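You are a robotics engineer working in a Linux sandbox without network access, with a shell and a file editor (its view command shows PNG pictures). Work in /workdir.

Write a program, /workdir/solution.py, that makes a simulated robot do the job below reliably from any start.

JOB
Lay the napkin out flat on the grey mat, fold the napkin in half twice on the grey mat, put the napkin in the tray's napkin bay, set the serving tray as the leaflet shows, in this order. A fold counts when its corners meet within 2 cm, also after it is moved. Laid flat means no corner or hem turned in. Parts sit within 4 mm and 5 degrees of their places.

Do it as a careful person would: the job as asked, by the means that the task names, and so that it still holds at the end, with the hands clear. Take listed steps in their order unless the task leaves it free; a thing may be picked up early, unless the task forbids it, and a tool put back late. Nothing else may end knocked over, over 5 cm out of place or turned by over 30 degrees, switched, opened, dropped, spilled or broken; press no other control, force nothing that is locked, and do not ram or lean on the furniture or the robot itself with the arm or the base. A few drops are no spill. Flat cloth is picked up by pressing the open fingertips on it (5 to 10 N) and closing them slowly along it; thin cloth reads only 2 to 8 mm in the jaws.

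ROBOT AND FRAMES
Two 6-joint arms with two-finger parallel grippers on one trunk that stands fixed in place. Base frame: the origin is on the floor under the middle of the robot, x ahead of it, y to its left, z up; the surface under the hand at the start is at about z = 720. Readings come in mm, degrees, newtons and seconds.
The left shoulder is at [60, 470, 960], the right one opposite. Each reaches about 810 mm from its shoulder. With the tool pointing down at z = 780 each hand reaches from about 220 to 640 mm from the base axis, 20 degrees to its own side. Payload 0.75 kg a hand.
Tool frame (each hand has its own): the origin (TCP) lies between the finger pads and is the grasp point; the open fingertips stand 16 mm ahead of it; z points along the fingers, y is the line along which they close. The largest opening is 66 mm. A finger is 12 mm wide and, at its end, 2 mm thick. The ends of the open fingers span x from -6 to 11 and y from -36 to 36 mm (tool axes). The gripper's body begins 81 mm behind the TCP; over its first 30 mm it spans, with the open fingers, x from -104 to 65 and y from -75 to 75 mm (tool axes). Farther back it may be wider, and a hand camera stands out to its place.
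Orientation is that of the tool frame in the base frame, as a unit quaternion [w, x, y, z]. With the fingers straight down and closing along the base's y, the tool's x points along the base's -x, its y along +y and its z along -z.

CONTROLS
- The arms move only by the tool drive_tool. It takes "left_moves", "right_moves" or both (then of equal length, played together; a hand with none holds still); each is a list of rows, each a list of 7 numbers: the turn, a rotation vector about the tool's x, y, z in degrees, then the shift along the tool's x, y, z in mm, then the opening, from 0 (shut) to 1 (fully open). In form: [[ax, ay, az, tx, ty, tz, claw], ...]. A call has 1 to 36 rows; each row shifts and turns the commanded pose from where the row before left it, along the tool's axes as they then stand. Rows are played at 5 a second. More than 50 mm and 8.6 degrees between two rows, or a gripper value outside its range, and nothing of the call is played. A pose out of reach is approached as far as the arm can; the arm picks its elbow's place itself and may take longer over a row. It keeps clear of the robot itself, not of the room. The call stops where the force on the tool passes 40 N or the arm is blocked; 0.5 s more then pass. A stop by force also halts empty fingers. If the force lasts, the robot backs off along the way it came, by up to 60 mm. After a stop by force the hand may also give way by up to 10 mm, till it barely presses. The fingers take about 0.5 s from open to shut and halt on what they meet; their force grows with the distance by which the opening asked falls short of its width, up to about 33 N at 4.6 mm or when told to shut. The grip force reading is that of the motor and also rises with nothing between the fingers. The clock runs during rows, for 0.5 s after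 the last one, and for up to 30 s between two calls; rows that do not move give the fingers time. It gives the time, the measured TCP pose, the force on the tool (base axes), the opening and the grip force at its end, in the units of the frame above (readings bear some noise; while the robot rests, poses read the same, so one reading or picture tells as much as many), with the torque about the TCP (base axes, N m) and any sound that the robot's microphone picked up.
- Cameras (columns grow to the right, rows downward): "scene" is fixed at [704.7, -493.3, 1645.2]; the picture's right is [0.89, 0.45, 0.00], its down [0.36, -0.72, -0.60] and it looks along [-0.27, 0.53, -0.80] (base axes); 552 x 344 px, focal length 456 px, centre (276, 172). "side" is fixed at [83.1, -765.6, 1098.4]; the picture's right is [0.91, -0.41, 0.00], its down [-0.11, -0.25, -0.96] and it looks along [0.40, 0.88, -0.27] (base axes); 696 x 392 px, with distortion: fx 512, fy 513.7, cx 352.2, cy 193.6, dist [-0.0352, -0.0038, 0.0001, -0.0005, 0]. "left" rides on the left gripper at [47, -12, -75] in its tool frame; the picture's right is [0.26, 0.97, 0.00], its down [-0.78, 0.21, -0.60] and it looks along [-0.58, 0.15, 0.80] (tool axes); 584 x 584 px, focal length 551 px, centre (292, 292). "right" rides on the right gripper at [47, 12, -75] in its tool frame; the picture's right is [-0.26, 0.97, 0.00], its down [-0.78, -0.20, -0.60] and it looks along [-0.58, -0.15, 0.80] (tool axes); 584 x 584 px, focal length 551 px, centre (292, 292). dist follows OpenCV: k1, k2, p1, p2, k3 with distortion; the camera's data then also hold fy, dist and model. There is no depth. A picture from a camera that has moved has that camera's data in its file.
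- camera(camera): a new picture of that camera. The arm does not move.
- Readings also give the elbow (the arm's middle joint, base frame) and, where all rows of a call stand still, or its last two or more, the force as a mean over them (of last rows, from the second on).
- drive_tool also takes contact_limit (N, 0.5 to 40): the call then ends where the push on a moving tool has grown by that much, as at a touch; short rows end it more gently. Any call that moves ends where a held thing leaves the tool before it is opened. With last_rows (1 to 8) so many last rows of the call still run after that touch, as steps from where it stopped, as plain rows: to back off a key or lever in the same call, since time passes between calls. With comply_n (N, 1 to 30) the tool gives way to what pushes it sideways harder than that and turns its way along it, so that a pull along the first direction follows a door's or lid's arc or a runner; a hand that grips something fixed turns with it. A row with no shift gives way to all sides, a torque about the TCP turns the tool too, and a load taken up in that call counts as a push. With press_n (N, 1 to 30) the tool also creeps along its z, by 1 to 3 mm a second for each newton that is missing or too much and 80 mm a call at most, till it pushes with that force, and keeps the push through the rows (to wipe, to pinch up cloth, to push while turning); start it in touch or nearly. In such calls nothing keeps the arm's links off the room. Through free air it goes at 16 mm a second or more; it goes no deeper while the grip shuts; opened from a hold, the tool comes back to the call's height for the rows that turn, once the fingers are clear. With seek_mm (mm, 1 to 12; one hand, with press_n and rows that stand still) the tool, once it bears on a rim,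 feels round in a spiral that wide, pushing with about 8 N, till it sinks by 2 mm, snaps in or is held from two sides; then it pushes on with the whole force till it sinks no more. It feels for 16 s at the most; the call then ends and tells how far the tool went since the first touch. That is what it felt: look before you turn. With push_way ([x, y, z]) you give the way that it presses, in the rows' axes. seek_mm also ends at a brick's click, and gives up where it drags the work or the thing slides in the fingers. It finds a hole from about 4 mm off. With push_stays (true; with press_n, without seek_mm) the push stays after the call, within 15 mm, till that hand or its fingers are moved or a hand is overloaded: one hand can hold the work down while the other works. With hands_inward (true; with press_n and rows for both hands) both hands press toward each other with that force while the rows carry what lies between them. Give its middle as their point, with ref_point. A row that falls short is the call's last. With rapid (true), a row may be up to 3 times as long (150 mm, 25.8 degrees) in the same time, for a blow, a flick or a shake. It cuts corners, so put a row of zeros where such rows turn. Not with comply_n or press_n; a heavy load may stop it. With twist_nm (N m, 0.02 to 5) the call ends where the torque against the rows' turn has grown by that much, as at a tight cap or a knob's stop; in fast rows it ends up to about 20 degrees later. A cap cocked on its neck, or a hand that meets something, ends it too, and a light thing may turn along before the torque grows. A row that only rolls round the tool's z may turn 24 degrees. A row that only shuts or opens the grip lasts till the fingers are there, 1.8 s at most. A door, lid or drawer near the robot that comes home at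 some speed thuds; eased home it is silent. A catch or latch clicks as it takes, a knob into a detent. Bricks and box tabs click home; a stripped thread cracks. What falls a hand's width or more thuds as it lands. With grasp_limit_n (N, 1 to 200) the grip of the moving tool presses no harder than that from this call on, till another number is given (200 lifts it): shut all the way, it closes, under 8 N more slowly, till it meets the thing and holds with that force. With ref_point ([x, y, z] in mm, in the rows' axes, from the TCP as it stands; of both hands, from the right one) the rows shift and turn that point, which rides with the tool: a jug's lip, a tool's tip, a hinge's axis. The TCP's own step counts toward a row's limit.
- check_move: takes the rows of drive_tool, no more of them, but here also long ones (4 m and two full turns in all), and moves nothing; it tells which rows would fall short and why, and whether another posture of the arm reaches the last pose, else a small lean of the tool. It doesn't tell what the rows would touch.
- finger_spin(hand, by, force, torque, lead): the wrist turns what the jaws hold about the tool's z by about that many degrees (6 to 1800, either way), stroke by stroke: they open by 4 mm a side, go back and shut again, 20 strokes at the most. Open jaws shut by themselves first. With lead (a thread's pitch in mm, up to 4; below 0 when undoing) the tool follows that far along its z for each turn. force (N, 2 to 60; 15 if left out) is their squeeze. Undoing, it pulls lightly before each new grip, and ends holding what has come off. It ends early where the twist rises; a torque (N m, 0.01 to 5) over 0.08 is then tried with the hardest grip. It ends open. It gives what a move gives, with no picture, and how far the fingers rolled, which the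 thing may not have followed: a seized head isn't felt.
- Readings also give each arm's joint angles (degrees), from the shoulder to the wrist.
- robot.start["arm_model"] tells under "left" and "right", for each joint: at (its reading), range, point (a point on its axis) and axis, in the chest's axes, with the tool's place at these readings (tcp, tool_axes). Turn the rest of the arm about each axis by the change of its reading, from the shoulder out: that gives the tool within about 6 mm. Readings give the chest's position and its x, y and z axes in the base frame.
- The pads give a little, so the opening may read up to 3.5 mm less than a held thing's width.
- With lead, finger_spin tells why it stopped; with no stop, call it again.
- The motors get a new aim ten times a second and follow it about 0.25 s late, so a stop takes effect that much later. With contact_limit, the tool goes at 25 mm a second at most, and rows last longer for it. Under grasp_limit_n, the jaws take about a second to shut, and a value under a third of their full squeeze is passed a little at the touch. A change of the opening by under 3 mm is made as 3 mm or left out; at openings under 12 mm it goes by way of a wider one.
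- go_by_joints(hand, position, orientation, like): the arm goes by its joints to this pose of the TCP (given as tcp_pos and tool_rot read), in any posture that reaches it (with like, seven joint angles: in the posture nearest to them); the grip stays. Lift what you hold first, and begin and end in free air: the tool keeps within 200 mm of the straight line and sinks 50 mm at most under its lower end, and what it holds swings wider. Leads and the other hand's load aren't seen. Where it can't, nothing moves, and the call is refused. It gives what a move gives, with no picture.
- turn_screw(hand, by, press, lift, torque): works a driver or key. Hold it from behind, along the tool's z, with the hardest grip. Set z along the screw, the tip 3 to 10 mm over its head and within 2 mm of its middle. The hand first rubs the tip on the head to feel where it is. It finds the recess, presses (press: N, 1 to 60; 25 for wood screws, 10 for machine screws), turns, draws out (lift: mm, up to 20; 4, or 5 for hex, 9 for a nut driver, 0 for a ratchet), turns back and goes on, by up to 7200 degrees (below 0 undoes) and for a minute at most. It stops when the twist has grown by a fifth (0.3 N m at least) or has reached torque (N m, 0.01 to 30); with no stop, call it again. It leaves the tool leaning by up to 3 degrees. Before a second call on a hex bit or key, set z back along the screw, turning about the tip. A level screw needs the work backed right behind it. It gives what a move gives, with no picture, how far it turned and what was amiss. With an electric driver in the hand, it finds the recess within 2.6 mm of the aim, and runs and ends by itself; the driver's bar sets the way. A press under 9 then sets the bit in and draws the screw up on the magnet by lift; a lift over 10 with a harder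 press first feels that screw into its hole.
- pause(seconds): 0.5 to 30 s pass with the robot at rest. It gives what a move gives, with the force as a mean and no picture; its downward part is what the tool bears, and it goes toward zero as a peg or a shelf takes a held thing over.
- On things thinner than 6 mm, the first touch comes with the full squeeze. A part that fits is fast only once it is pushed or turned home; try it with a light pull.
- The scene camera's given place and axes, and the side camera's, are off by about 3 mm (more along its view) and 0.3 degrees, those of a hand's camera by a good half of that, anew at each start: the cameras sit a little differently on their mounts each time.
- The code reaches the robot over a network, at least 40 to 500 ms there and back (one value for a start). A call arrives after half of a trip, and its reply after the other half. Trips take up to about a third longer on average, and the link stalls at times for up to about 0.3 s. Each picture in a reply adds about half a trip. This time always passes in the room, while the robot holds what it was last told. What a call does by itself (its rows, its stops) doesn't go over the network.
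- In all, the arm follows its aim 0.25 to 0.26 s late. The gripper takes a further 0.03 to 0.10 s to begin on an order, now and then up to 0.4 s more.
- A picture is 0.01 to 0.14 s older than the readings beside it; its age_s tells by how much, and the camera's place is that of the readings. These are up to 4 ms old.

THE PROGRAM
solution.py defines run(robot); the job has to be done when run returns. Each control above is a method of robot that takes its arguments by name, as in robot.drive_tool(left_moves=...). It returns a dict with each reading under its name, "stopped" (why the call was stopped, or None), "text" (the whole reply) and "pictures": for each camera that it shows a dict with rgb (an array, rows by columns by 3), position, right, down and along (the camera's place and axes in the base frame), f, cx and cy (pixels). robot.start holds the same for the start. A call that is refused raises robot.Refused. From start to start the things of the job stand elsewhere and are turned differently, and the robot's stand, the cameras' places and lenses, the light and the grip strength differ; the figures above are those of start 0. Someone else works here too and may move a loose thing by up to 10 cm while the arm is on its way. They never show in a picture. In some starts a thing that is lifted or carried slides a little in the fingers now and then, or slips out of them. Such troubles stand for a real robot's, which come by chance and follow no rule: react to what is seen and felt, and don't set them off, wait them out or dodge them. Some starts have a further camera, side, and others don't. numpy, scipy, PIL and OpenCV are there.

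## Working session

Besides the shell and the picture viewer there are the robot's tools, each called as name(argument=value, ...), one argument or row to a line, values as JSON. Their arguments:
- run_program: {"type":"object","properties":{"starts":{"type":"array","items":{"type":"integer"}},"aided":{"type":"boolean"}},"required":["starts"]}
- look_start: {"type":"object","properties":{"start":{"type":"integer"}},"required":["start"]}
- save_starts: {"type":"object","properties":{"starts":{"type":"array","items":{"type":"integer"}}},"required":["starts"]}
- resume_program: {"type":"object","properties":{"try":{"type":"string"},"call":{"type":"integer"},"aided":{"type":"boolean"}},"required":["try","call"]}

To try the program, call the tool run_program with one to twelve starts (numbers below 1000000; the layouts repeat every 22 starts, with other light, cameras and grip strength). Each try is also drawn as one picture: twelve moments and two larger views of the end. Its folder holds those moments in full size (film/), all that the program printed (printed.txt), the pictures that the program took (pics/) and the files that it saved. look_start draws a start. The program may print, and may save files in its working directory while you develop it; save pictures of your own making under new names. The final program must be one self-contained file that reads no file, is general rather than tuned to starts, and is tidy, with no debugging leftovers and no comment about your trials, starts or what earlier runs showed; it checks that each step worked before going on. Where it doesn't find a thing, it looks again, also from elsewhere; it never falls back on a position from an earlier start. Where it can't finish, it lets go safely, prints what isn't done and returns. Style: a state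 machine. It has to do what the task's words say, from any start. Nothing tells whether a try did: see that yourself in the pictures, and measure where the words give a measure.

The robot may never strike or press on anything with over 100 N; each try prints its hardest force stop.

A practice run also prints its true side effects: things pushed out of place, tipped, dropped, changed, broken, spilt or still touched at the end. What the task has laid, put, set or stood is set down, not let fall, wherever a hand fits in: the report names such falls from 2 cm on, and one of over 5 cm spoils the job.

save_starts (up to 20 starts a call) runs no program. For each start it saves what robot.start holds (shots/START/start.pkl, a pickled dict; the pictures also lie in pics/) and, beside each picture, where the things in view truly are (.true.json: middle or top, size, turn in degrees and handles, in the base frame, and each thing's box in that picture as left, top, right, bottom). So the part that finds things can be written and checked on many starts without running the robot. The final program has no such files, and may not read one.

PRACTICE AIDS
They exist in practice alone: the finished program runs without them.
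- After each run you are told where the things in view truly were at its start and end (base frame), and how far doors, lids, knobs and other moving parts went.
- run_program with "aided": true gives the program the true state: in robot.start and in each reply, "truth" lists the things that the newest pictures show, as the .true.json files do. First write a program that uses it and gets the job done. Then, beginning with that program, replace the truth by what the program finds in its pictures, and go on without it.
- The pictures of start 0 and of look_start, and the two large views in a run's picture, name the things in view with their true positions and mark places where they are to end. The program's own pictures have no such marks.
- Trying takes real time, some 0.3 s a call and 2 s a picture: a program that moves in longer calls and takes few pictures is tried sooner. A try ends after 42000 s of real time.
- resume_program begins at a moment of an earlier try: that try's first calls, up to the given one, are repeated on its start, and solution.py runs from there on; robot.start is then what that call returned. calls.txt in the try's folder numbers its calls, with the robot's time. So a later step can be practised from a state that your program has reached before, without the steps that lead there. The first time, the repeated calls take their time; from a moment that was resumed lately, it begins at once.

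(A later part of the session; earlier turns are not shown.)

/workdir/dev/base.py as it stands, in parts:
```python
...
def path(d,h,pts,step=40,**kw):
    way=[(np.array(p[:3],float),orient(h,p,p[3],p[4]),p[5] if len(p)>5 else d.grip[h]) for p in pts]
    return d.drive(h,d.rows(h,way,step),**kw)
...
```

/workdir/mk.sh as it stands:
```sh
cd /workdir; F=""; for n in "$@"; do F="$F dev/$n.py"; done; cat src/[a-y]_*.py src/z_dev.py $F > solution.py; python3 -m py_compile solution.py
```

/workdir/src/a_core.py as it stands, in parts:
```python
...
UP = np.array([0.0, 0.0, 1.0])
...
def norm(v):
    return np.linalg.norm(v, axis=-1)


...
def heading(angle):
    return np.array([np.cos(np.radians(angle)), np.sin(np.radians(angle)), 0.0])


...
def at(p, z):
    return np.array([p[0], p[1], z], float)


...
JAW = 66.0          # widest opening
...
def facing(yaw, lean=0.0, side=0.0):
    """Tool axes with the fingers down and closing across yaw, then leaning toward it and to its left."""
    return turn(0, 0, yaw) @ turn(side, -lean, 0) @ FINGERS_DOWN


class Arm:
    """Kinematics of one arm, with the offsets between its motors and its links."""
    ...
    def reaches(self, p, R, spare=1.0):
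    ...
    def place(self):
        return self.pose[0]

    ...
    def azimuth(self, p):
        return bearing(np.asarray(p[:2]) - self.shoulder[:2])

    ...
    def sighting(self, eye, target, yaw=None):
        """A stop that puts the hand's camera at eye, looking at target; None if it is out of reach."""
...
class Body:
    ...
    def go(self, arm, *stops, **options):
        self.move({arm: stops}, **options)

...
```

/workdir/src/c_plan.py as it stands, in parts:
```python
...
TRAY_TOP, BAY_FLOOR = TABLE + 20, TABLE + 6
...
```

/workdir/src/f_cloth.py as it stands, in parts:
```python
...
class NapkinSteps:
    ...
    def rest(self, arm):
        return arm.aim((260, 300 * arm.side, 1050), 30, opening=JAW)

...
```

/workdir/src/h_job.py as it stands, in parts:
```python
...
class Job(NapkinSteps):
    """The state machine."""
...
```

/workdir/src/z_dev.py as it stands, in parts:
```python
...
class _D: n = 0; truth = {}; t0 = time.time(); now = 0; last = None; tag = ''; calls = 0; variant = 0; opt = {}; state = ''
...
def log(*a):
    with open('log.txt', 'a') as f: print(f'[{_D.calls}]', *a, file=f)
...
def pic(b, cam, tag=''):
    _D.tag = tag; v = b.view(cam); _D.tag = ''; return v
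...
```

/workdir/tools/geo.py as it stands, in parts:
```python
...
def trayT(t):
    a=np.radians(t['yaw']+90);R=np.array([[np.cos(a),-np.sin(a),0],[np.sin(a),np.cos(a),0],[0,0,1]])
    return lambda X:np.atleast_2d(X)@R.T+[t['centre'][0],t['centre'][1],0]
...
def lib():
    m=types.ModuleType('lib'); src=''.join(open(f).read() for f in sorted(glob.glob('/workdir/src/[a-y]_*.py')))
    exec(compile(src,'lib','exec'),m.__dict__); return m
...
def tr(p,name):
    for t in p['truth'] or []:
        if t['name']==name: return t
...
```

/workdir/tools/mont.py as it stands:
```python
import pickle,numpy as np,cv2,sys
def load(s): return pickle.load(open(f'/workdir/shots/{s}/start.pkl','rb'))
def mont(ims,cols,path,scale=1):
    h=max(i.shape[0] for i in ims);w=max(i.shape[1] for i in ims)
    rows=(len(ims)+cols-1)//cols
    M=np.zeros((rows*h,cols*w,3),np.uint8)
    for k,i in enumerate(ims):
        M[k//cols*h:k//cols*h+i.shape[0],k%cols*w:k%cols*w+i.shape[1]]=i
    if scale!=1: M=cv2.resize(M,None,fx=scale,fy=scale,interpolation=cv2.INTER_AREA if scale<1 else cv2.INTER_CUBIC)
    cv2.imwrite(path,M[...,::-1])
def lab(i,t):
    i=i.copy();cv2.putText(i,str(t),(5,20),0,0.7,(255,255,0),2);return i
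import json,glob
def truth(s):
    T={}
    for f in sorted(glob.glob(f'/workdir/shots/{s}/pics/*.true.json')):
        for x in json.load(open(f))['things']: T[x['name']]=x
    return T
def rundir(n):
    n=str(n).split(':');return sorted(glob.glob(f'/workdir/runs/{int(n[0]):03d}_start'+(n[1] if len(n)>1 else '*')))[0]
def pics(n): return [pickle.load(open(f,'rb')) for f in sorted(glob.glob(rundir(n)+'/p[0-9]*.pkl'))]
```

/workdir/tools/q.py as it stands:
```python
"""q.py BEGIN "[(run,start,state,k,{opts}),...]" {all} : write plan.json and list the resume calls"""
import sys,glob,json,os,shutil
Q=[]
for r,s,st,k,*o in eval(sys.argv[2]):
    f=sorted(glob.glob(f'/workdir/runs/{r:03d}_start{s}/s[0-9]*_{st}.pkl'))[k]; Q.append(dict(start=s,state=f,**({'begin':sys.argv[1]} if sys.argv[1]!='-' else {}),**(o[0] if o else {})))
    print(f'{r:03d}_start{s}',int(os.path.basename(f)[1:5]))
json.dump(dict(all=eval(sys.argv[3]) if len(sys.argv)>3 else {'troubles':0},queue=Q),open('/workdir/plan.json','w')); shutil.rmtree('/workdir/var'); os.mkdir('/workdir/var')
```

View /workdir/view/m.png

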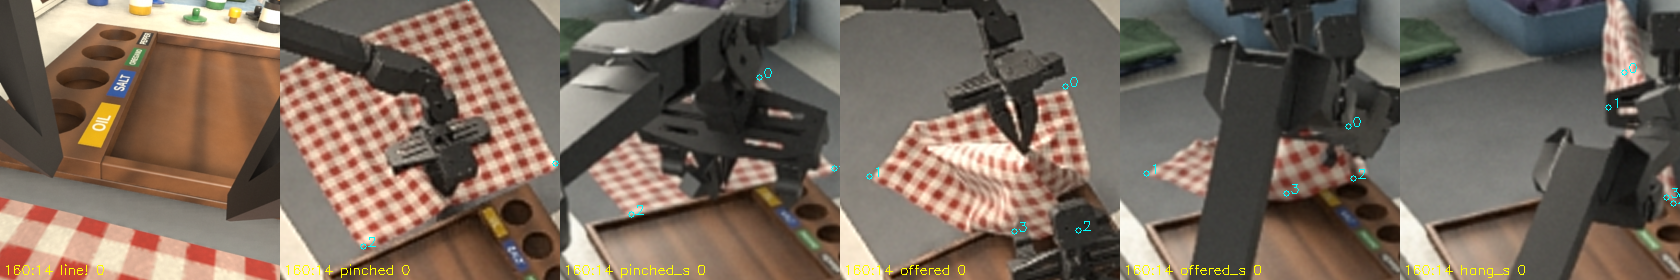

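```bash
cd /workdir && cat src/c_plan.py src/d_cloth_sight.py && grep -n "def stow" -A32 src_130/f_cloth.py
```

```text
# ------------------------------------------------------ the table from above

CELL = 2.0
PLAN_CORNER, PLAN_CELLS = np.array([130.0, -560.0]), (390, 740)
MAT_SIZE, TRAY_SIZE = np.array([540.0, 560.0]), np.array([330.0, 270.0])
TRAY_TOP, BAY_FLOOR = TABLE + 20, TABLE + 6


def plan(level):
    """A grid of points over the table: rows run along x, columns along y."""
    cells = np.moveaxis(np.indices(PLAN_CELLS), 0, -1)
    return np.dstack([PLAN_CORNER + cells * CELL, np.full(PLAN_CELLS, level)])


def mosaic(views, images, points):
    """What most of the views show at the points."""
    with warnings.catch_warnings(action="ignore"):
        return np.nanmedian([view.shows(image, points) for view, image in zip(views, images)], 0)


def disc(size):
    size = max(int(size), 1) | 1
    return cv2.getStructuringElement(cv2.MORPH_ELLIPSE, (size, size))


def balanced(view):
    """The picture, smoothed a little and rid of its colour cast."""
    rgb = cv2.GaussianBlur(view.rgb.astype(np.float32), (0, 0), 0.9)
    pixels = rgb[view.free() > 0][::7]
    pixels = pixels[(pixels.max(1) < 245) & (pixels.min(1) > 45) & (pixels.min(1) > 0.72 * pixels.max(1))]
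    cast = np.median(pixels / pixels.mean(1, keepdims=True), 0) if len(pixels) > 500 else 1.0
    return rgb / np.float32(cast)


class Frame:
    """A rectangle on the table."""

    def __init__(self, middle, yaw, size):
        self.middle, self.yaw, self.size = at(middle, TABLE), yaw, np.asarray(size)

    def place(self, x, y, z=TABLE):
        return at(self.middle + turn(0, 0, self.yaw) @ [x, y, 0], z)

    def own(self, points):
        return ((np.asarray(points) - self.middle) @ turn(0, 0, self.yaw))[..., :2]

    def margin(self, points):
        """How far the points lie inside the rectangle."""
        return (self.size / 2 - np.abs(self.own(points))).min(-1)

    @property
    def corners(self):
        return np.array([self.place(*(self.size / 2 * signs)) for signs in ([-1, -1], [1, -1], [1, 1], [-1, 1])])

    @property
    def outline(self):
        return np.linspace(self.corners, np.roll(self.corners, 1, 0), 12).reshape(-1, 3)

    @classmethod
    def found(cls, evidence, size, yaws):
        """The rectangle of that size whose border has the most evidence inside and the least outside."""
        known = np.isfinite(evidence)
        evidence = np.where(known, evidence, np.mean(evidence[known])).astype(np.float32)
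        reach = int(norm(size) / 2 / CELL) + 8
        offsets = np.dstack([*np.indices((2 * reach + 1,) * 2) - reach, np.zeros((2 * reach + 1,) * 2)]) * CELL
        fits = []
        for yaw in yaws:
            margin = cls(np.zeros(2), yaw, size).margin(offsets)
            ring = np.clip(margin / CELL, -1, 1) * (np.abs(margin) < 10)
            scores = cv2.filter2D(evidence, -1, (2 * ring / np.abs(ring).sum()).astype(np.float32))
            scores[:int(size.min() / 2 / CELL)] = 0
            cell = np.unravel_index(scores.argmax(), scores.shape)
            fits.append((scores[cell], cls(PLAN_CORNER + CELL * np.array(cell), yaw, size)))
        return max(fits, key=lambda fit: fit[0])


def brownness(rgb):
    r, g, b = np.moveaxis(rgb, -1, 0)
    return np.clip((r - b - 2 * np.maximum(np.abs(g - (0.35 * r + 0.65 * b)) - 0.15 * (r - b), 0)) / (r + g + b + 20) / 0.13, 0, 1)


def find_tray(views):
    evidence = mosaic(views, [brownness(balanced(view)) for view in views], plan(TRAY_TOP - 4))
    _, tray = Frame.found(evidence, TRAY_SIZE, np.arange(-42, 43, 3))
    score, tray = Frame.found(evidence, TRAY_SIZE, tray.yaw + np.arange(-2, 2.1, 0.5))
    if score < 0.3:
        raise Trouble("the tray is not seen")
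    return tray


def find_mat(views):
    evidence = mosaic(views, [-np.log(balanced(view).mean(2) + 30) for view in views], plan(TABLE))
    score, mat = Frame.found(evidence, MAT_SIZE, np.arange(-6, 7, 2))
    if score < 0.1:
        raise Trouble("the mat is not seen")
    return mat


# ------------------------------------------------------- seeing the napkin

NAPKIN = 372.0      # length of a hem
CHECK = NAPKIN / 12.5   # period of its pattern


def redness(rgb):
    r, g, b = np.moveaxis(rgb / (rgb.sum(-1, keepdims=True) + 40), -1, 0)
    return r - g - 1.6 * np.abs(g - b - 0.004) - np.maximum(g - b - 0.025, 0)


def checks(red):
    """The red checks of the napkin and the pink ones that adjoin them."""
    pink = cv2.morphologyEx((red > 0.028).astype(np.uint8), cv2.MORPH_OPEN, disc(3))
    strong = cv2.morphologyEx((red > 0.085).astype(np.uint8), cv2.MORPH_OPEN, disc(3))
    _, labels = cv2.connectedComponents(pink)
    return np.isin(labels, np.unique(labels[(strong > 0) & (pink > 0)])).astype(np.uint8)


def outline_in(view, distance):
    """Where a picture shows the napkin (1), something else (0) or nothing that can be told (-1)."""
    per_mm = view.focal[0] / distance
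    mask = cv2.morphologyEx(checks(redness(balanced(view))), cv2.MORPH_CLOSE, disc(24 * per_mm))
    mask = cv2.dilate(mask, disc(6 * per_mm)).astype(np.int8)
    mask[view.free() == 0] = -1
    return mask


def sample(image, pixels, outside):
    u = np.round(pixels).astype(int)
    inside = (u >= 0).all(-1) & (u < image.shape[1::-1]).all(-1)
    return np.where(inside, image[np.where(inside, u[..., 1], 0), np.where(inside, u[..., 0], 0)], outside)


def stripe_border(view, spot, way):
    """The spot, moved that way or back onto the nearest border between two stripes."""
    steps, rows = np.arange(-44.0, 45.0), np.arange(-30.0, 31.0, 2)[:, None]
    red = view.shows(redness(balanced(view)), spot + rows[..., None] * np.cross(way, UP) + steps[:, None] * way)
    weights = np.isfinite(red) * np.cos(steps / 90 * np.pi) ** 2 * np.cos(rows / 64 * np.pi) + 1e-9
    red = np.clip(np.nan_to_num(red), 0, 0.25)
    wave = ((red - np.average(red, 1, weights, keepdims=True)) * weights).sum(0) @ np.exp(-2j * np.pi / CHECK * steps)
    return spot + way * wrap(CHECK * (0.25 - np.angle(wave) / (2 * np.pi)), CHECK / 2)


class Hanging:
    """The lower end of the hanging napkin, carved out by its outlines in several views."""

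    def __init__(self, views, grip):
        self.views = views
        self.masks = [outline_in(view, norm(view.eye[:2] - grip[:2])) for view in views]
        span = np.arange(-170, 171, 4.0)
        grid = np.stack(np.meshgrid(grip[0] + span, grip[1] + span, np.arange(max(grip[2] - 600, TABLE + 40), grip[2] - 80, 4.0),
                                    indexing="ij"), -1)
        votes = np.array([sample(mask, view.project(grid), -1) for view, mask in zip(views, self.masks)])
        labels, count = ndimage.label((votes != 0).all(0) & ((votes > 0).sum(0) >= 2), np.ones((3, 3, 3)))
        if not count:
            raise Trouble("the napkin is not seen hanging from the hand")
        sizes = np.bincount(labels.ravel())[1:]
        self.tip = self.lowest(grid[np.isin(labels, 1 + np.flatnonzero(sizes > 0.05 * sizes.max()))])
        # Seen edge-on, the very tip is too thin to show, so one view may miss it.
        self.tip = self.lowest(grid[(norm(grid - self.tip) < 38) & ((votes > 0).sum(0) >= 2)])
        self.sure = all(sample(mask, view.project(self.tip - 12 * UP), -1) >= 0 for view, mask in zip(views, self.masks))

    @staticmethod
    def lowest(points):
        points = points[points[:, 2] < points[:, 2].min() + 3]
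        return points[np.argmin(norm(points - np.median(points, 0)))] + UP

    def section(self, height):
        """The middle of the napkin that far above its tip, and the way from there to one of its hems."""
        middle = self.tip
        for level in np.linspace(0, height, int(height / 6) + 1)[1:]:
            middle = at(middle, self.tip[2] + level)
            acrosses, middles, halves = [], [], []
            steps = np.arange(-level * 1.5 - 15, level * 1.5 + 15)
            for view, mask in zip(self.views, self.masks):
                across = unit(np.cross(UP, middle - view.eye))
                runs, count = ndimage.label(sample(mask, view.project(middle + steps[:, None] * across), -1) > 0)
                if count:
                    run = steps[runs == runs[runs > 0][np.argmin(np.abs(steps[runs > 0]))]]
                    acrosses.append(across[:2])
                    middles.append(run.mean())
                    halves.append(max(np.ptp(run) / 2 - 3, 0))
            if len(acrosses) < 2:
                raise Trouble("the napkin's tip is not seen clearly")
            middle = middle + at(np.linalg.lstsq(acrosses, middles, rcond=None)[0], 0)
        ways = np.array([heading(a) for a in range(0, 180, 3)])
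        shares = np.abs(ways[:, :2] @ np.transpose(acrosses))
        lengths = np.minimum(shares @ halves / (shares ** 2).sum(1), 1.1 * height)
        best = np.argmin(norm(shares * lengths[:, None] - halves))
        return middle, ways[best] * lengths[best]


class Lying:
    """The outline and pattern of the napkin where it lies, from views above it."""

    def __init__(self, views, level=TABLE + 1):
        self.level, points = level, plan(level)
        images = [balanced(view) for view in views]
        self.red = mosaic(views, map(redness, images), points)
        pink, strong = (cv2.morphologyEx((self.red > least).astype(np.uint8), cv2.MORPH_OPEN, disc(3))
                        for least in (0.026, 0.085))
        pink &= cv2.dilate(strong, disc(44 / CELL))
        labels, _ = ndimage.label(cv2.morphologyEx(pink, cv2.MORPH_CLOSE, disc(34 / CELL)))
        sizes = np.bincount(labels.ravel(), minlength=2)[1:] * CELL ** 2
        if sizes.max() < 0.04 * NAPKIN ** 2:
            raise Trouble("the napkin is not seen")
        self.mask = self.with_white_checks(labels == 1 + sizes.argmax(), mosaic(views, [rgb.min(-1) for rgb in images], points))
        self.share = self.mask.sum() * CELL ** 2 / NAPKIN ** 2
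        self.points = points[self.mask]
        self.outline = points[self.mask & ~ndimage.binary_erosion(self.mask)]
        self.hidden = points[self.mask & ndimage.binary_dilation(np.isnan(self.red), iterations=3)]
        middle, size, yaw = cv2.minAreaRect(self.outline[:, :2].astype(np.float32))
        self.frame = Frame(middle, wrap(yaw, 90), np.array(size if abs(wrap(yaw, 180)) < 45 else size[::-1]) + CELL)

    @staticmethod
    def with_white_checks(mask, light):
        """Add the light patches on the border of the coloured checks, unless they reach far out as the table does."""
        gap = ndimage.distance_transform_edt(~mask) * CELL
        ring = (gap > 14) & (gap < 30) & np.isfinite(light)
        total, weight = (cv2.GaussianBlur(np.where(ring, layer, 0).astype(np.float32), (0, 0), 10 / CELL) for layer in (light, 1))
        patches, _ = ndimage.label((gap > 0) & (light * weight > 1.3 * total))
        mask = mask | ~np.isin(patches, [0, *np.unique(patches[gap > 20])])
        labels, _ = ndimage.label(cv2.morphologyEx(mask.astype(np.uint8), cv2.MORPH_OPEN, disc(3)))
        return ndimage.binary_fill_holes(labels == 1 + np.bincount(labels.ravel())[1:].argmax())

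    def depth(self, spots):
        """How far inside the outline the spots lie."""
        cells = np.moveaxis(np.asarray(spots)[..., :2] - PLAN_CORNER, -1, 0) / CELL
        return ndimage.map_coordinates(ndimage.distance_transform_edt(self.mask) * CELL, cells.reshape(2, -1), order=1)

    def stripes(self, spot, yaws, reach=36.0):
        """Strength and phase, as complex numbers, of the stripes that cross each yaw round a spot."""
        offsets, red = self.points - at(spot, self.level), np.nan_to_num(np.clip(self.red[self.mask], 0, 0.25))
        near = norm(offsets) < reach
        weights = np.cos(norm(offsets[near]) / reach * np.pi / 2)
        red = (red[near] - np.average(red[near], weights=weights)) * weights / weights.sum()
        return np.exp(-2j * np.pi / CHECK * np.array([heading(yaw) for yaw in yaws]) @ offsets[near].T) @ red

    def corner(self, outward):
        """The corner that points about that way: its place, the ways of its hems and how much is cut off it."""
        point = self.outline[np.argmax(self.outline @ heading(outward))]
        near = self.points[norm(self.points - point) < 50]
        inward = bearing(near.mean(0) - point)
        yaws = inward - 45 + np.arange(-30.0, 31.0)
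        strength = np.abs(self.stripes(near.mean(0), yaws)) + np.abs(self.stripes(near.mean(0), yaws + 90))
        hems = np.array([heading(yaws[strength.argmax()] + angle) for angle in (0, 90)])
        place = at((np.min(near @ hems.T, 0) - CELL / 2) @ hems, self.level)
        return place, hems, norm(self.outline - place).min()

    def corners(self):
        return np.array([self.corner(self.frame.yaw + angle)[0] for angle in (-135, -45, 45, 135)])

    def align(self, yaw):
        """Take the side that is nearest to that yaw for the frame's x axis."""
        quarters = round((yaw - self.frame.yaw) / 90)
        self.frame = Frame(self.frame.middle, self.frame.yaw + 90 * quarters, np.roll(self.frame.size, quarters))
        return self.frame
392:    def stow(self):
393-        """Take the folded napkin by its fold and draw it over the tray's rim into the bay."""
394-        body, left, frame, bay = self.body, self.left, self.square.frame, self.bay
395-        spot = frame.place(0, -frame.size[1] / 2 + O('in3', 16), CLOTH)
396-        body.pinch(left, spot, left.standing(spot, frame.yaw), O('open3', 56), 2, within=4)
397-        nap('pinched3')  #D
398-        rim = bay.size[1] / 2
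399-
400-        def stop(y, height):
401-            return left.poised(bay.place(0, y, TABLE + height), facing(bay.yaw))
402-
403-        body.go(left, left.poised(at(spot, TABLE + 50), left.pose[1]), stop(rim + 10, O('h3', 75)), stop(rim - 70, O('h3', 75)), speed=70)
404-        nap('over')  #D
405-        body.go(left, stop(-30, 50), stop(-rim + 42, 20), speed=70)
406-        nap('in')  #D
407-        body.let_go(left)
408-        self.look_down(bay.middle, 400, BAY_FLOOR + 4)
409-        nap('stowed', False)  #D
410-        return None
```

```bash
cd /workdir && cat tools/geo.py | head -90; ls runs/110_start6 | head -30 | tr '\n' ' '; python3 - <<'E'
import json,glob
f=sorted(glob.glob('/workdir/shots/3/pics/*.true.json'))
print(f)
for t in json.load(open([x for x in f if 'scene' in x][0]))['things'] if isinstance(json.load(open(f[0])),dict) and 'things' in json.load(open(f[0])) else json.load(open([x for x in f if 'scene' in x][0])): print(t)
E
```

```text
import sys;sys.path.insert(0,'/workdir/tools')
from mont import *
from scipy.spatial.transform import Rotation as Rot
from scipy.optimize import least_squares
np.set_printoptions(suppress=True,precision=2,linewidth=200)
def camR(p):
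    R=np.array([p['right'],p['down'],p['along']]).T
    u,_,vt=np.linalg.svd(R); return u@vt
def proj(p,X,R=None,C=None):
    R=camR(p) if R is None else R; C=p['position'] if C is None else C
    c=(np.atleast_2d(X)-C)@R
    x=c[:,:2]/c[:,2:]
    if 'dist' in p:
        k=p['dist'];r2=(x**2).sum(1,keepdims=True);x=x*(1+k[0]*r2+k[1]*r2**2)
    return x*[p['f'],p.get('fy',p['f'])]+[p['cx'],p['cy']]
def circ(c,r,n=40):
    a=np.linspace(0,2*np.pi,n);return np.c_[c[0]+r*np.cos(a),c[1]+r*np.sin(a),np.full(n,c[2])]
def trayT(t):
    a=np.radians(t['yaw']+90);R=np.array([[np.cos(a),-np.sin(a),0],[np.sin(a),np.cos(a),0],[0,0,1]])
    return lambda X:np.atleast_2d(X)@R.T+[t['centre'][0],t['centre'][1],0]
def draw(im,p,X,col=(0,255,255),R=None,C=None,s=1):
    R_=camR(p) if R is None else R; C_=p['position'] if C is None else C
    if (((X-C_)@R_)[:,2]<10).any(): return
    u=proj(p,X,R,C)
    cv2.polylines(im,[np.round((u*s-0.5)*16).astype(np.int32)],False,col,1,cv2.LINE_AA,4)
def overlay(p,T,R=None,C=None):
    im=p['rgb'].copy();f=trayT(T['serving tray'])
    rect=np.array([[-165,-135,740],[165,-135,740],[165,135,740],[-165,135,740],[-165,-135,740.]])
    for i in range(4): draw(im,p,f(np.linspace(rect[i],rect[i+1],2)),R=R,C=C)
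    for k,r,z in [('salt pot',22,766),('oregano pot',22,766),('pepper pot',22,766),('oil cruet',11,815),('blue lid',22,728),('green lid',22,728),('black lid',22,728),('yellow stopper',11.5,744)]:
        draw(im,p,circ([*T[k]['centre'][:2],z],r),R=R,C=C)
    return im
def ortho(p,x0,x1,y0,y1,z,res=1.0,f=None,R=None,C=None):
    xs=np.arange(x1,x0,-res);ys=np.arange(y1,y0,-res)
    X=np.stack([*np.meshgrid(xs,ys,indexing='ij'),np.full((len(xs),len(ys)),float(z))],-1).reshape(-1,3)
    if f: X=f(X)
    u=(proj(p,X,R,C)-0.5).reshape(len(xs),len(ys),2).astype(np.float32)
    return cv2.remap(p['rgb'],u[...,0],u[...,1],cv2.INTER_CUBIC)
def grid(im,x1,y1,res,step=50):
    im=im.copy()
    for x in np.arange(np.floor(x1/step)*step,x1-im.shape[0]*res,-step):
        r=int((x1-x)/res);cv2.line(im,(0,r),(12,r),(0,255,255),1);cv2.putText(im,str(int(x)),(14,r+4),0,0.4,(0,255,255),1)
    for y in np.arange(np.floor(y1/step)*step,y1-im.shape[1]*res,-step):
        r=int((y1-y)/res);cv2.line(im,(r,0),(r,12),(0,255,255),1);cv2.putText(im,str(int(y)),(r-10,24),0,0.4,(0,255,255),1)
    return im
import types
def lib():
    m=types.ModuleType('lib'); src=''.join(open(f).read() for f in sorted(glob.glob('/workdir/src/[a-y]_*.py')))
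    exec(compile(src,'lib','exec'),m.__dict__); return m
_model=load(0)['arm_model']
def mkview(S,p):
    arm=None
    if p['cam'] in('left','right'):
        st=dict(p['read']);st['arm_model']=_model
        arm=S.Arm(p['cam'],st)
        if 'cal' in p: arm.offsets,arm.mount=p['cal'][p['cam']]
    return S.View(p['cam'],p,arm)
def tr(p,name):
    for t in p['truth'] or []:
        if t['name']==name: return t
def marked(S,p):
    v=mkview(S,p);im=p['rgb'].copy();n=tr(p,'napkin')
    if n:
        for k,u in enumerate(v.project(np.array(n['own_corners']))):
            if abs(u).max()<3000:
                cv2.circle(im,tuple(int(x) for x in u),6,(0,255,255),1);cv2.putText(im,str(k),(int(u[0])+7,int(u[1])),0,0.5,(0,255,255),1)
    return im
def vortho(v,x0,x1,y0,y1,z=721,res=1.0):
    xs=np.arange(x1,x0,-res);ys=np.arange(y1,y0,-res)
    X=np.stack([*np.meshgrid(xs,ys,indexing='ij'),np.full((len(xs),len(ys)),float(z))],-1)
    u=v.project(X).astype(np.float32)
    return cv2.remap(v.rgb,u[...,0],u[...,1],cv2.INTER_CUBIC)
def topview(S,p,box=(250,750,0,600),res=1.0):
    im=grid(vortho(mkview(S,p),*box,721,res),box[1],box[3],res);n=tr(p,'napkin')
    if n:
        for k,c in enumerate(n['own_corners']):
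            u=(int((box[3]-c[1])/res),int((box[1]-c[0])/res));cv2.circle(im,u,4,(0,255,255),1);cv2.putText(im,str(k),(u[0]+5,u[1]),0,0.5,(0,255,255),1)
    return im
import re
def survey(S,s,run=101):
    P=pics(f'{run}:{s}'); txt=open(rundir(f'{run}:{s}')+'/printed.txt').read(); L=[l for l in txt.splitlines() if l.startswith('[')]
    cal={n:[np.array(json.loads(x)) for x in re.findall(r'\[.*?\]',l)] for n,l in zip(('left','right'),L)}
    T={}
    for p in P:
        p['cal']=cal
        for t in p['truth']: T[t['name']]=t
    return [mkview(S,p) for p in P if p['cam']!='scene'],T
calls.txt film film.png log.txt p000.pkl p001.pkl p002.pkl p003.pkl p004.pkl p005.pkl p006.pkl p007.pkl p008.pkl p009.pkl p010.pkl p011.pkl p012.pkl p013.pkl p014.pkl p015.pkl p016.pkl p017.pkl p018.pkl p019.pkl p020.pkl p021.pkl p022.pkl p023.pkl p024.pkl p025.pkl ['/workdir/shots/3/pics/000_left.true.json', '/workdir/shots/3/pics/000_right.true.json', '/workdir/shots/3/pics/000_scene.true.json', '/workdir/shots/3/pics/000_side.true.json']
{'name': 'napkin', 'centre': [459.0, -83.0, 747.0], 'corners': [[500.0, -176.0, 734.0], [559.0, 3.0, 727.0], [380.0, 24.0, 727.0], [396.0, -148.0, 727.0]], 'top_z': 803.0, 'own_corners': [[380.0, 24.0, 727.0], [396.0, -148.0, 727.0], [452.0, -93.0, 797.0], [559.0, 3.0, 727.0]], 'lies_open': 0.21, 'box': [226, 153, 288, 211]}
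{'name': 'grey mat', 'top': [568.0, 320.0, 720.0], 'size': [560.0, 540.0], 'yaw': -90.0}
{'name': "tray's napkin bay", 'top': [449.0, -75.0, 726.0], 'size': [250.0, 232.0], 'yaw': -96.0}
{'name': 'serving tray', 'centre': [489.0, -79.0, 730.0], 'size': [270.0, 330.0, 20.0], 'yaw': -96.0, 'tilt': 0, 'foot_top_z': [720.0, 740.0], 'box': [207, 130, 333, 238]}
{'name': 'oil cruet', 'centre': [654.0, -321.0, 767.0], 'size': [44.0, 44.0, 95.0], 'yaw': 137.0, 'tilt': 0, 'foot_top_z': [720.0, 815.0], 'box': [349, 181, 365, 205]}
{'name': 'yellow stopper', 'centre': [579.0, -370.0, 733.0], 'size': [23.0, 23.0, 26.0], 'yaw': 22.0, 'tilt': 0, 'foot_top_z': [720.0, 746.0], 'box': [348, 217, 356, 225]}
{'name': 'salt pot', 'centre': [600.0, -454.0, 743.0], 'size': [44.0, 44.0, 46.0], 'yaw': -26.0, 'tilt': 0, 'foot_top_z': [720.0, 766.0], 'box': [368, 224, 385, 243]}
{'name': 'blue lid', 'centre': [311.0, -444.0, 732.0], 'size': [44.0, 44.0, 25.0], 'yaw': -86.0, 'tilt': 0, 'foot_top_z': [720.0, 745.0], 'box': [300, 287, 315, 302]}
{'name': 'oregano pot', 'centre': [478.0, -413.0, 743.0], 'size': [44.0, 44.0, 46.0], 'yaw': -38.0, 'tilt': 0, 'foot_top_z': [720.0, 766.0], 'box': [332, 240, 348, 259]}
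{'name': 'green lid', 'centre': [394.0, -305.0, 732.0], 'size': [44.0, 44.0, 25.0], 'yaw': 136.0, 'tilt': 0, 'foot_top_z': [720.0, 745.0], 'box': [288, 237, 302, 251]}
{'name': 'pepper pot', 'centre': [315.0, -332.0, 743.0], 'size': [44.0, 44.0, 46.0], 'yaw': -85.0, 'tilt': 0, 'foot_top_z': [720.0, 766.0], 'box': [275, 255, 290, 274]}
{'name': 'black lid', 'centre': [547.0, -304.0, 732.0], 'size': [44.0, 44.0, 25.0], 'yaw': 19.0, 'tilt': 0, 'foot_top_z': [720.0, 745.0]}
{'name': 'olive oil tin', 'centre': [362.0, -575.0, 740.0], 'size': [133.0, 54.0, 40.0], 'yaw': 0.0, 'tilt': 0, 'foot_top_z': [720.0, 760.0], 'box': [330, 293, 374, 339]}
{'name': 'caper jar', 'centre': [493.0, -575.0, 753.0], 'size': [52.0, 52.0, 65.0], 'yaw': -90.0, 'tilt': 0, 'foot_top_z': [720.0, 785.0], 'box': [374, 271, 395, 295]}
{'name': 'sea salt box', 'centre': [583.0, -570.0, 740.0], 'size': [80.0, 54.0, 40.0], 'yaw': -86.0, 'tilt': 0, 'foot_top_z': [720.0, 760.0], 'box': [385, 247, 419, 281]}
```

```bash
cd /workdir && cat tools/mont.py | head -50; cat > tools/sv.py <<'E'
import sys;sys.path.insert(0,'/workdir/tools')
from geo import *
P=[p for p in pics(sys.argv[1]) if p['state']=='survey']
idx=eval(sys.argv[2]); N=int(sys.argv[3]) if len(sys.argv)>3 else 400
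ims=[cv2.resize(P[i]['rgb'][::-1,::-1],(N,N),interpolation=cv2.INTER_AREA) for i in idx]
c=4
while len(ims)%c: ims.append(np.zeros_like(ims[0]))
cv2.imwrite('/workdir/view/m.png',np.vstack([np.hstack(ims[i:i+c]) for i in range(0,len(ims),c)])[...,::-1])
E
python3 tools/sv.py 110:6 "[1,3,5,7,9,11,13,15]" 420
```

```text
import pickle,numpy as np,cv2,sys
def load(s): return pickle.load(open(f'/workdir/shots/{s}/start.pkl','rb'))
def mont(ims,cols,path,scale=1):
    h=max(i.shape[0] for i in ims);w=max(i.shape[1] for i in ims)
    rows=(len(ims)+cols-1)//cols
    M=np.zeros((rows*h,cols*w,3),np.uint8)
    for k,i in enumerate(ims):
        M[k//cols*h:k//cols*h+i.shape[0],k%cols*w:k%cols*w+i.shape[1]]=i
    if scale!=1: M=cv2.resize(M,None,fx=scale,fy=scale,interpolation=cv2.INTER_AREA if scale<1 else cv2.INTER_CUBIC)
    cv2.imwrite(path,M[...,::-1])
def lab(i,t):
    i=i.copy();cv2.putText(i,str(t),(5,20),0,0.7,(255,255,0),2);return i
import json,glob
def truth(s):
    T={}
    for f in sorted(glob.glob(f'/workdir/shots/{s}/pics/*.true.json')):
        for x in json.load(open(f))['things']: T[x['name']]=x
    return T
def rundir(n):
    n=str(n).split(':');return sorted(glob.glob(f'/workdir/runs/{int(n[0]):03d}_start'+(n[1] if len(n)>1 else '*')))[0]
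def pics(n): return [pickle.load(open(f,'rb')) for f in sorted(glob.glob(rundir(n)+'/p[0-9]*.pkl'))]
```

View /workdir/view/m.png

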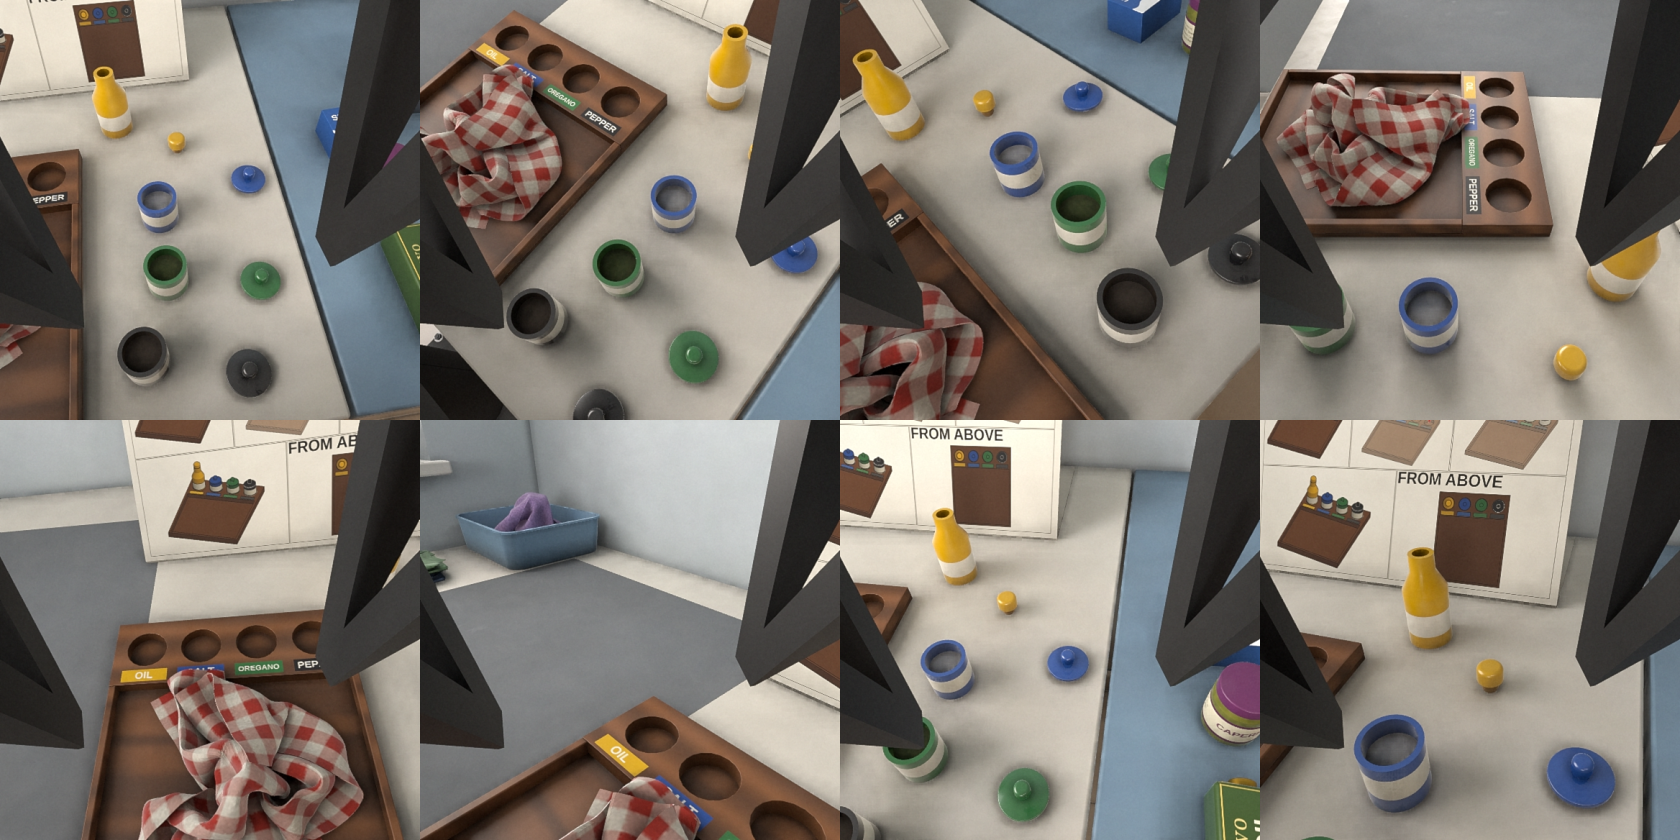

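```bash
cd /workdir && cat > tools/reach.py <<'E'
import sys;sys.path.insert(0,'/workdir/tools')
from geo import *
S=lib(); st=load(0); A={n:S.Arm(n,st) for n in('left','right')}
def lean(a,p):
    for l in range(0,66,3):
        if a.reaches(p,S.facing(a.azimuth(p),l),1.0): return l
    return '--'
V=['oil cruet','salt pot','oregano pot','pepper pot'];C=['yellow stopper','blue lid','green lid','black lid']
for s in range(22):
    T=truth(s); f=trayT(T['serving tray']); o=f'{s:2d} '
    for k,y in enumerate((95,32,-32,-95)):
        w=f([128,y,790 if k==0 else 760])[0]
        o+='|'+'/'.join(f'{lean(a,w):>2}' for a in A.values())
        for n,z in((V[k],784 if k==0 else 754),(C[k],742)):
            o+=' '+('/'.join(f'{lean(a,S.at(T[n]["centre"],z)):>2}' for a in A.values()) if n in T else '  ?  ')
    print(o)
E
python3 tools/reach.py
python3 - <<'E'
import sys;sys.path.insert(0,'/workdir/tools')
from geo import *
import os
for d in sorted(glob.glob('/workdir/runs/*_start*')):
    n=int(os.path.basename(d)[:3])
    if n<100 or n>110: continue
    first={};out={}
    for f in sorted(glob.glob(d+'/p[0-9]*.pkl')):
        p=pickle.load(open(f,'rb'))
        for t in p['truth'] or []:
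            if 'centre' not in t or t['name']=='napkin' or 'shirt' in t['name']: continue
            c=np.array(t['centre']); first.setdefault(t['name'],c)
            if np.linalg.norm(c-first[t['name']])>12 and t['name'] not in out: out[t['name']]=(p.get('state'),p['read'].get('time'),(c-first[t['name']]).tolist())
    if out: print(os.path.basename(d),out)
E
```

```text
 0 | 0/-- --/ 0 --/ 0| 0/-- --/ 0 --/ 0| 0/27 36/ 0 --/ 0| 9/ 9 --/-- --/--
 1 |15/-- --/ 0 --/ 0|30/36 --/ 0 --/ 0|48/21 --/ 3 --/ 0|--/ 6 --/-- --/ 0
 2 | 0/-- --/ 0 --/ 0| 9/42 --/ 0 --/ 3|24/24 --/ 0 --/ 0|45/12 --/ 0 --/ 0
 3 |48/51 --/ 6 --/ 0|--/33 --/ 0 --/ 0|--/18 --/ 0 --/ 0|--/ 6 --/ 0 --/ 0
 4 |27/45 --/ 0 --/ 6|51/30 --/12 --/ 0|--/18 --/ 0 --/ 0|--/ 6 --/ 0 --/ 0
 5 | 0/-- --/24 42/ 0| 0/-- --/27 --/15| 3/-- --/ 0 --/ 0|15/--  0/ 0 30/ 0
 6 | 0/36 --/ 3 --/ 0|15/21 --/ 0 --/ 0|33/ 9 --/ 0 --/ 0|--/ 0 --/-- --/--
 7 | 9/51 --/ 0 --/ 0|21/30 --/ 0 --/ 0|36/15 --/ 0 --/ 0|--/ 0 --/-- --/ 0
 8 | 0/-- --/ 0 --/21| 0/-- 15/ 0 36/ 0| 3/-- --/33  0/ 0|15/-- --/ 6 --/--
 9 |15/-- --/ 3 --/ 6|27/-- --/ 0 --/ 0|48/51 --/ 0 --/ 0|--/30 --/ 0 --/ 0
10 | 0/-- 27/ 0 12/ 0| 0/-- --/-- --/ 3| 0/-- --/ 0 15/12| 6/-- --/-- --/18
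11 |12/-- --/ 0 --/15|24/-- --/ 0 --/ 0|42/-- --/ 0 --/ 0|--/36 --/ 0 --/ 0
12 |45/-- --/ 3 --/ 6|--/48 --/ 0 --/ 0|--/27 --/ 0 --/ 0|--/15 --/ 0 --/ 0
13 |21/-- --/ 6 --/ 0|36/-- --/ 0 --/18|--/42 --/ 0 --/ 0|--/24 45/ 0 --/ 0
14 | 3/-- --/ 0 --/ 0|12/-- --/ 6 --/ 0|24/45 --/ 0 --/ 0|39/24 --/ 0 --/ 0
15 |21/-- --/ 9 --/ 3|30/-- --/ 0 --/ 0|42/-- --/ 0 --/ 0|--/30 30/ 0 --/ 0
16 | 9/-- --/ 0 --/ 0|18/39 --/ 0 --/ 0|30/18 --/ 0 --/ 0|45/ 0 --/ 0 --/--
17 | 3/48 --/ 0 --/ 0|12/27 --/ 0 --/ 0|24/ 9 --/ 0 --/ 0|39/ 0 --/-- --/--
18 | 0/-- 51/ 0 --/18| 0/-- 30/ 0 --/ 0| 0/--  3/ 0 --/--| 0/-- 33/ 0 --/--
19 | 0/-- --/39 --/ 0| 3/-- --/ 6 --/18|12/-- 42/ 0 --/ 0|24/45 15/ 0 30/ 0
20 |18/51 --/ 0 --/ 0|33/30 --/ 0 --/ 0|57/15 --/ 0 --/ 0|--/ 0 --/ 0 --/--
21 | 0/-- --/15 --/ 0| 6/-- --/ 0 --/ 6|18/-- --/ 0 --/ 0|33/36 24/ 0 --/ 0
```

```bash
cd /workdir && cp dev/x.py dev/x_fold.py && cat > dev/x.py <<'E'
def looks(self):
    b, R_, L_ = self.body, self.right, self.left
    b.go(L_, self.rest(L_), speed=230)
    for name in ('salt pot', 'blue lid', 'oil cruet', 'yellow stopper', 'black lid'):
        c = np.array(_D.truth[name]['centre'], float)
        for el, d in ((60, 190), (33, 190)):
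            az = R_.azimuth(c)
            if name == 'black lid' and el < 50: continue
            stop = R_.sighting(c - heading(az) * d * np.cos(np.radians(el)) + UP * d * np.sin(np.radians(el)), c)
            if not stop: log('no', name, el); continue
            b.go(R_, (stop[0] + 60 * UP, stop[1], JAW), stop); pic(b, R_, name)
            b.go(R_, (stop[0] + 60 * UP, stop[1], JAW))
    for y in (-32,):
        c = self.tray.place(128, y, TRAY_TOP)
        for el, d in ((60, 170), (35, 170)):
            az = R_.azimuth(c)
            stop = R_.sighting(c - heading(az) * d * np.cos(np.radians(el)) + UP * d * np.sin(np.radians(el)), c)
            if not stop: log('no', el); continue
            b.go(R_, (stop[0] + 60 * UP, stop[1], JAW), stop); pic(b, R_, 'well')
Job.looks = looks
E
sh mk.sh main x; python3 tools/q.py looks "[(110,6,'hand_over_hem',0,{})]" "{}"
```

```text
110_start6 165
```

resume_program(
  try="110_start6",
  call=165,
  aided=true,
)

```text
start 6: the program ran to its end; ended at 348 s after 27 calls; force stops 0; side effects: none; picture: runs/162_start6/film.png
truly, at the start (base frame, mm): napkin middle [356.0, -28.0, 747.0], its own corners [[263.0, 68.0, 727.0], [301.0, -100.0, 727.0], [350.0, -38.0, 797.0], [444.0, 70.0, 727.0]], 21% lying open; grey mat top [518.0, 370.0, 720.0], turned -90.0 degrees; tray's napkin bay top [345.0, -21.0, 726.0], turned -89.0 degrees; serving tray middle [385.0, -20.0, 730.0], turned -89.0 degrees; oil cruet middle [603.0, -199.0, 767.0], turned 83.0 degrees; yellow stopper middle [549.0, -279.0, 733.0], turned 86.0 degrees; salt pot middle [442.0, -247.0, 743.0], turned -38.0 degrees; blue lid middle [480.0, -364.0, 732.0], turned -91.0 degrees; oregano pot middle [357.0, -249.0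, 743.0], turned -5.0 degrees; green lid middle [341.0, -349.0, 732.0], turned -11.0 degrees; pepper pot middle [275.0, -221.0, 743.0], turned 3.0 degrees; black lid middle [250.0, -316.0, 732.0], turned 95.0 degrees; caper jar middle [443.0, -525.0, 753.0], turned -90.0 degrees; olive oil tin middle [312.0, -525.0, 740.0], turned 0.0 degrees; sea salt box middle [533.0, -520.0, 740.0], turned -86.0 degrees; shipping label middle [593.0, -645.0, 795.0], turned -90.0 degrees
truly, at the end (base frame, mm): napkin middle [497.0, 344.0, 721.0], its own corners [[720.0, 482.0, 721.0], [626.0, 123.0, 721.0], [271.0, 208.0, 721.0], [365.0, 562.0, 721.0]], 98% lying open; grey mat top [518.0, 370.0, 720.0], turned -90.0 degrees; tray's napkin bay top [345.0, -21.0, 726.0], turned -89.0 degrees; serving tray middle [385.0, -20.0, 730.0], turned -89.0 degrees; oil cruet middle [603.0, -199.0, 767.0], turned 83.0 degrees; yellow stopper middle [549.0, -279.0, 733.0], turned 86.0 degrees; salt pot middle [442.0, -247.0, 743.0], turned -38.0 degrees; blue lid middle [480.0, -364.0, 732.0], turned -91.0 degrees; oregano pot middle [389.0, -201.0, 743.0], turned -6.0 degrees; green lid middle [341.0, -349.0, 732.0], turned -11.0 degrees; pepper pot middle [275.0, -221.0, 743.0], turned 3.0 degrees; black lid middle [250.0, -316.0, 732.0], turned 95.0 degrees; tray leaflet middle [779.0, -101.0, 853.0], turned -89.0 degrees; caper jar middle [443.0, -525.0, 753.0], turned -90.0 degrees; sea salt box middle [533.0, -520.0, 740.0], turned -86.0 degrees
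truly, parts that move: brown carton left wall turns from 90 (shut) to 0 (open) degrees: 2 at the start, 2 to 2 on the way, 2 at the end
```

```bash
cd /workdir && cat runs/162_start6/log.txt | cut -c1-150; python3 - <<'E'
import sys;sys.path.insert(0,'/workdir/tools')
from geo import *
P=pics('162:6')
for p in P: print(p['tag'], (tr(p,'oregano pot') or {}).get('centre'), end='; ')
mont([lab(p['rgb'][::-1,::-1][130:500,110:480],p['tag']) for p in P],4,'/workdir/view/m.png')
E
```

```text
[165] options {'start': 6, 'state': '/workdir/runs/110_start6/s0165_hand_over_hem.pkl', 'begin': 'looks'}
[165] == looks t=0 real=0
[190] no black lid 60
[190] no 60
[192] == end t=347.9 real=32
salt pot [357.0, -249.0, 743.0]; salt pot [389.0, -201.0, 743.0]; blue lid [389.0, -201.0, 743.0]; blue lid [389.0, -201.0, 743.0]; oil cruet [389.0, -201.0, 743.0]; oil cruet [389.0, -201.0, 743.0]; yellow stopper [389.0, -201.0, 743.0]; yellow stopper [389.0, -201.0, 743.0]; well [389.0, -201.0, 743.0]; 
```

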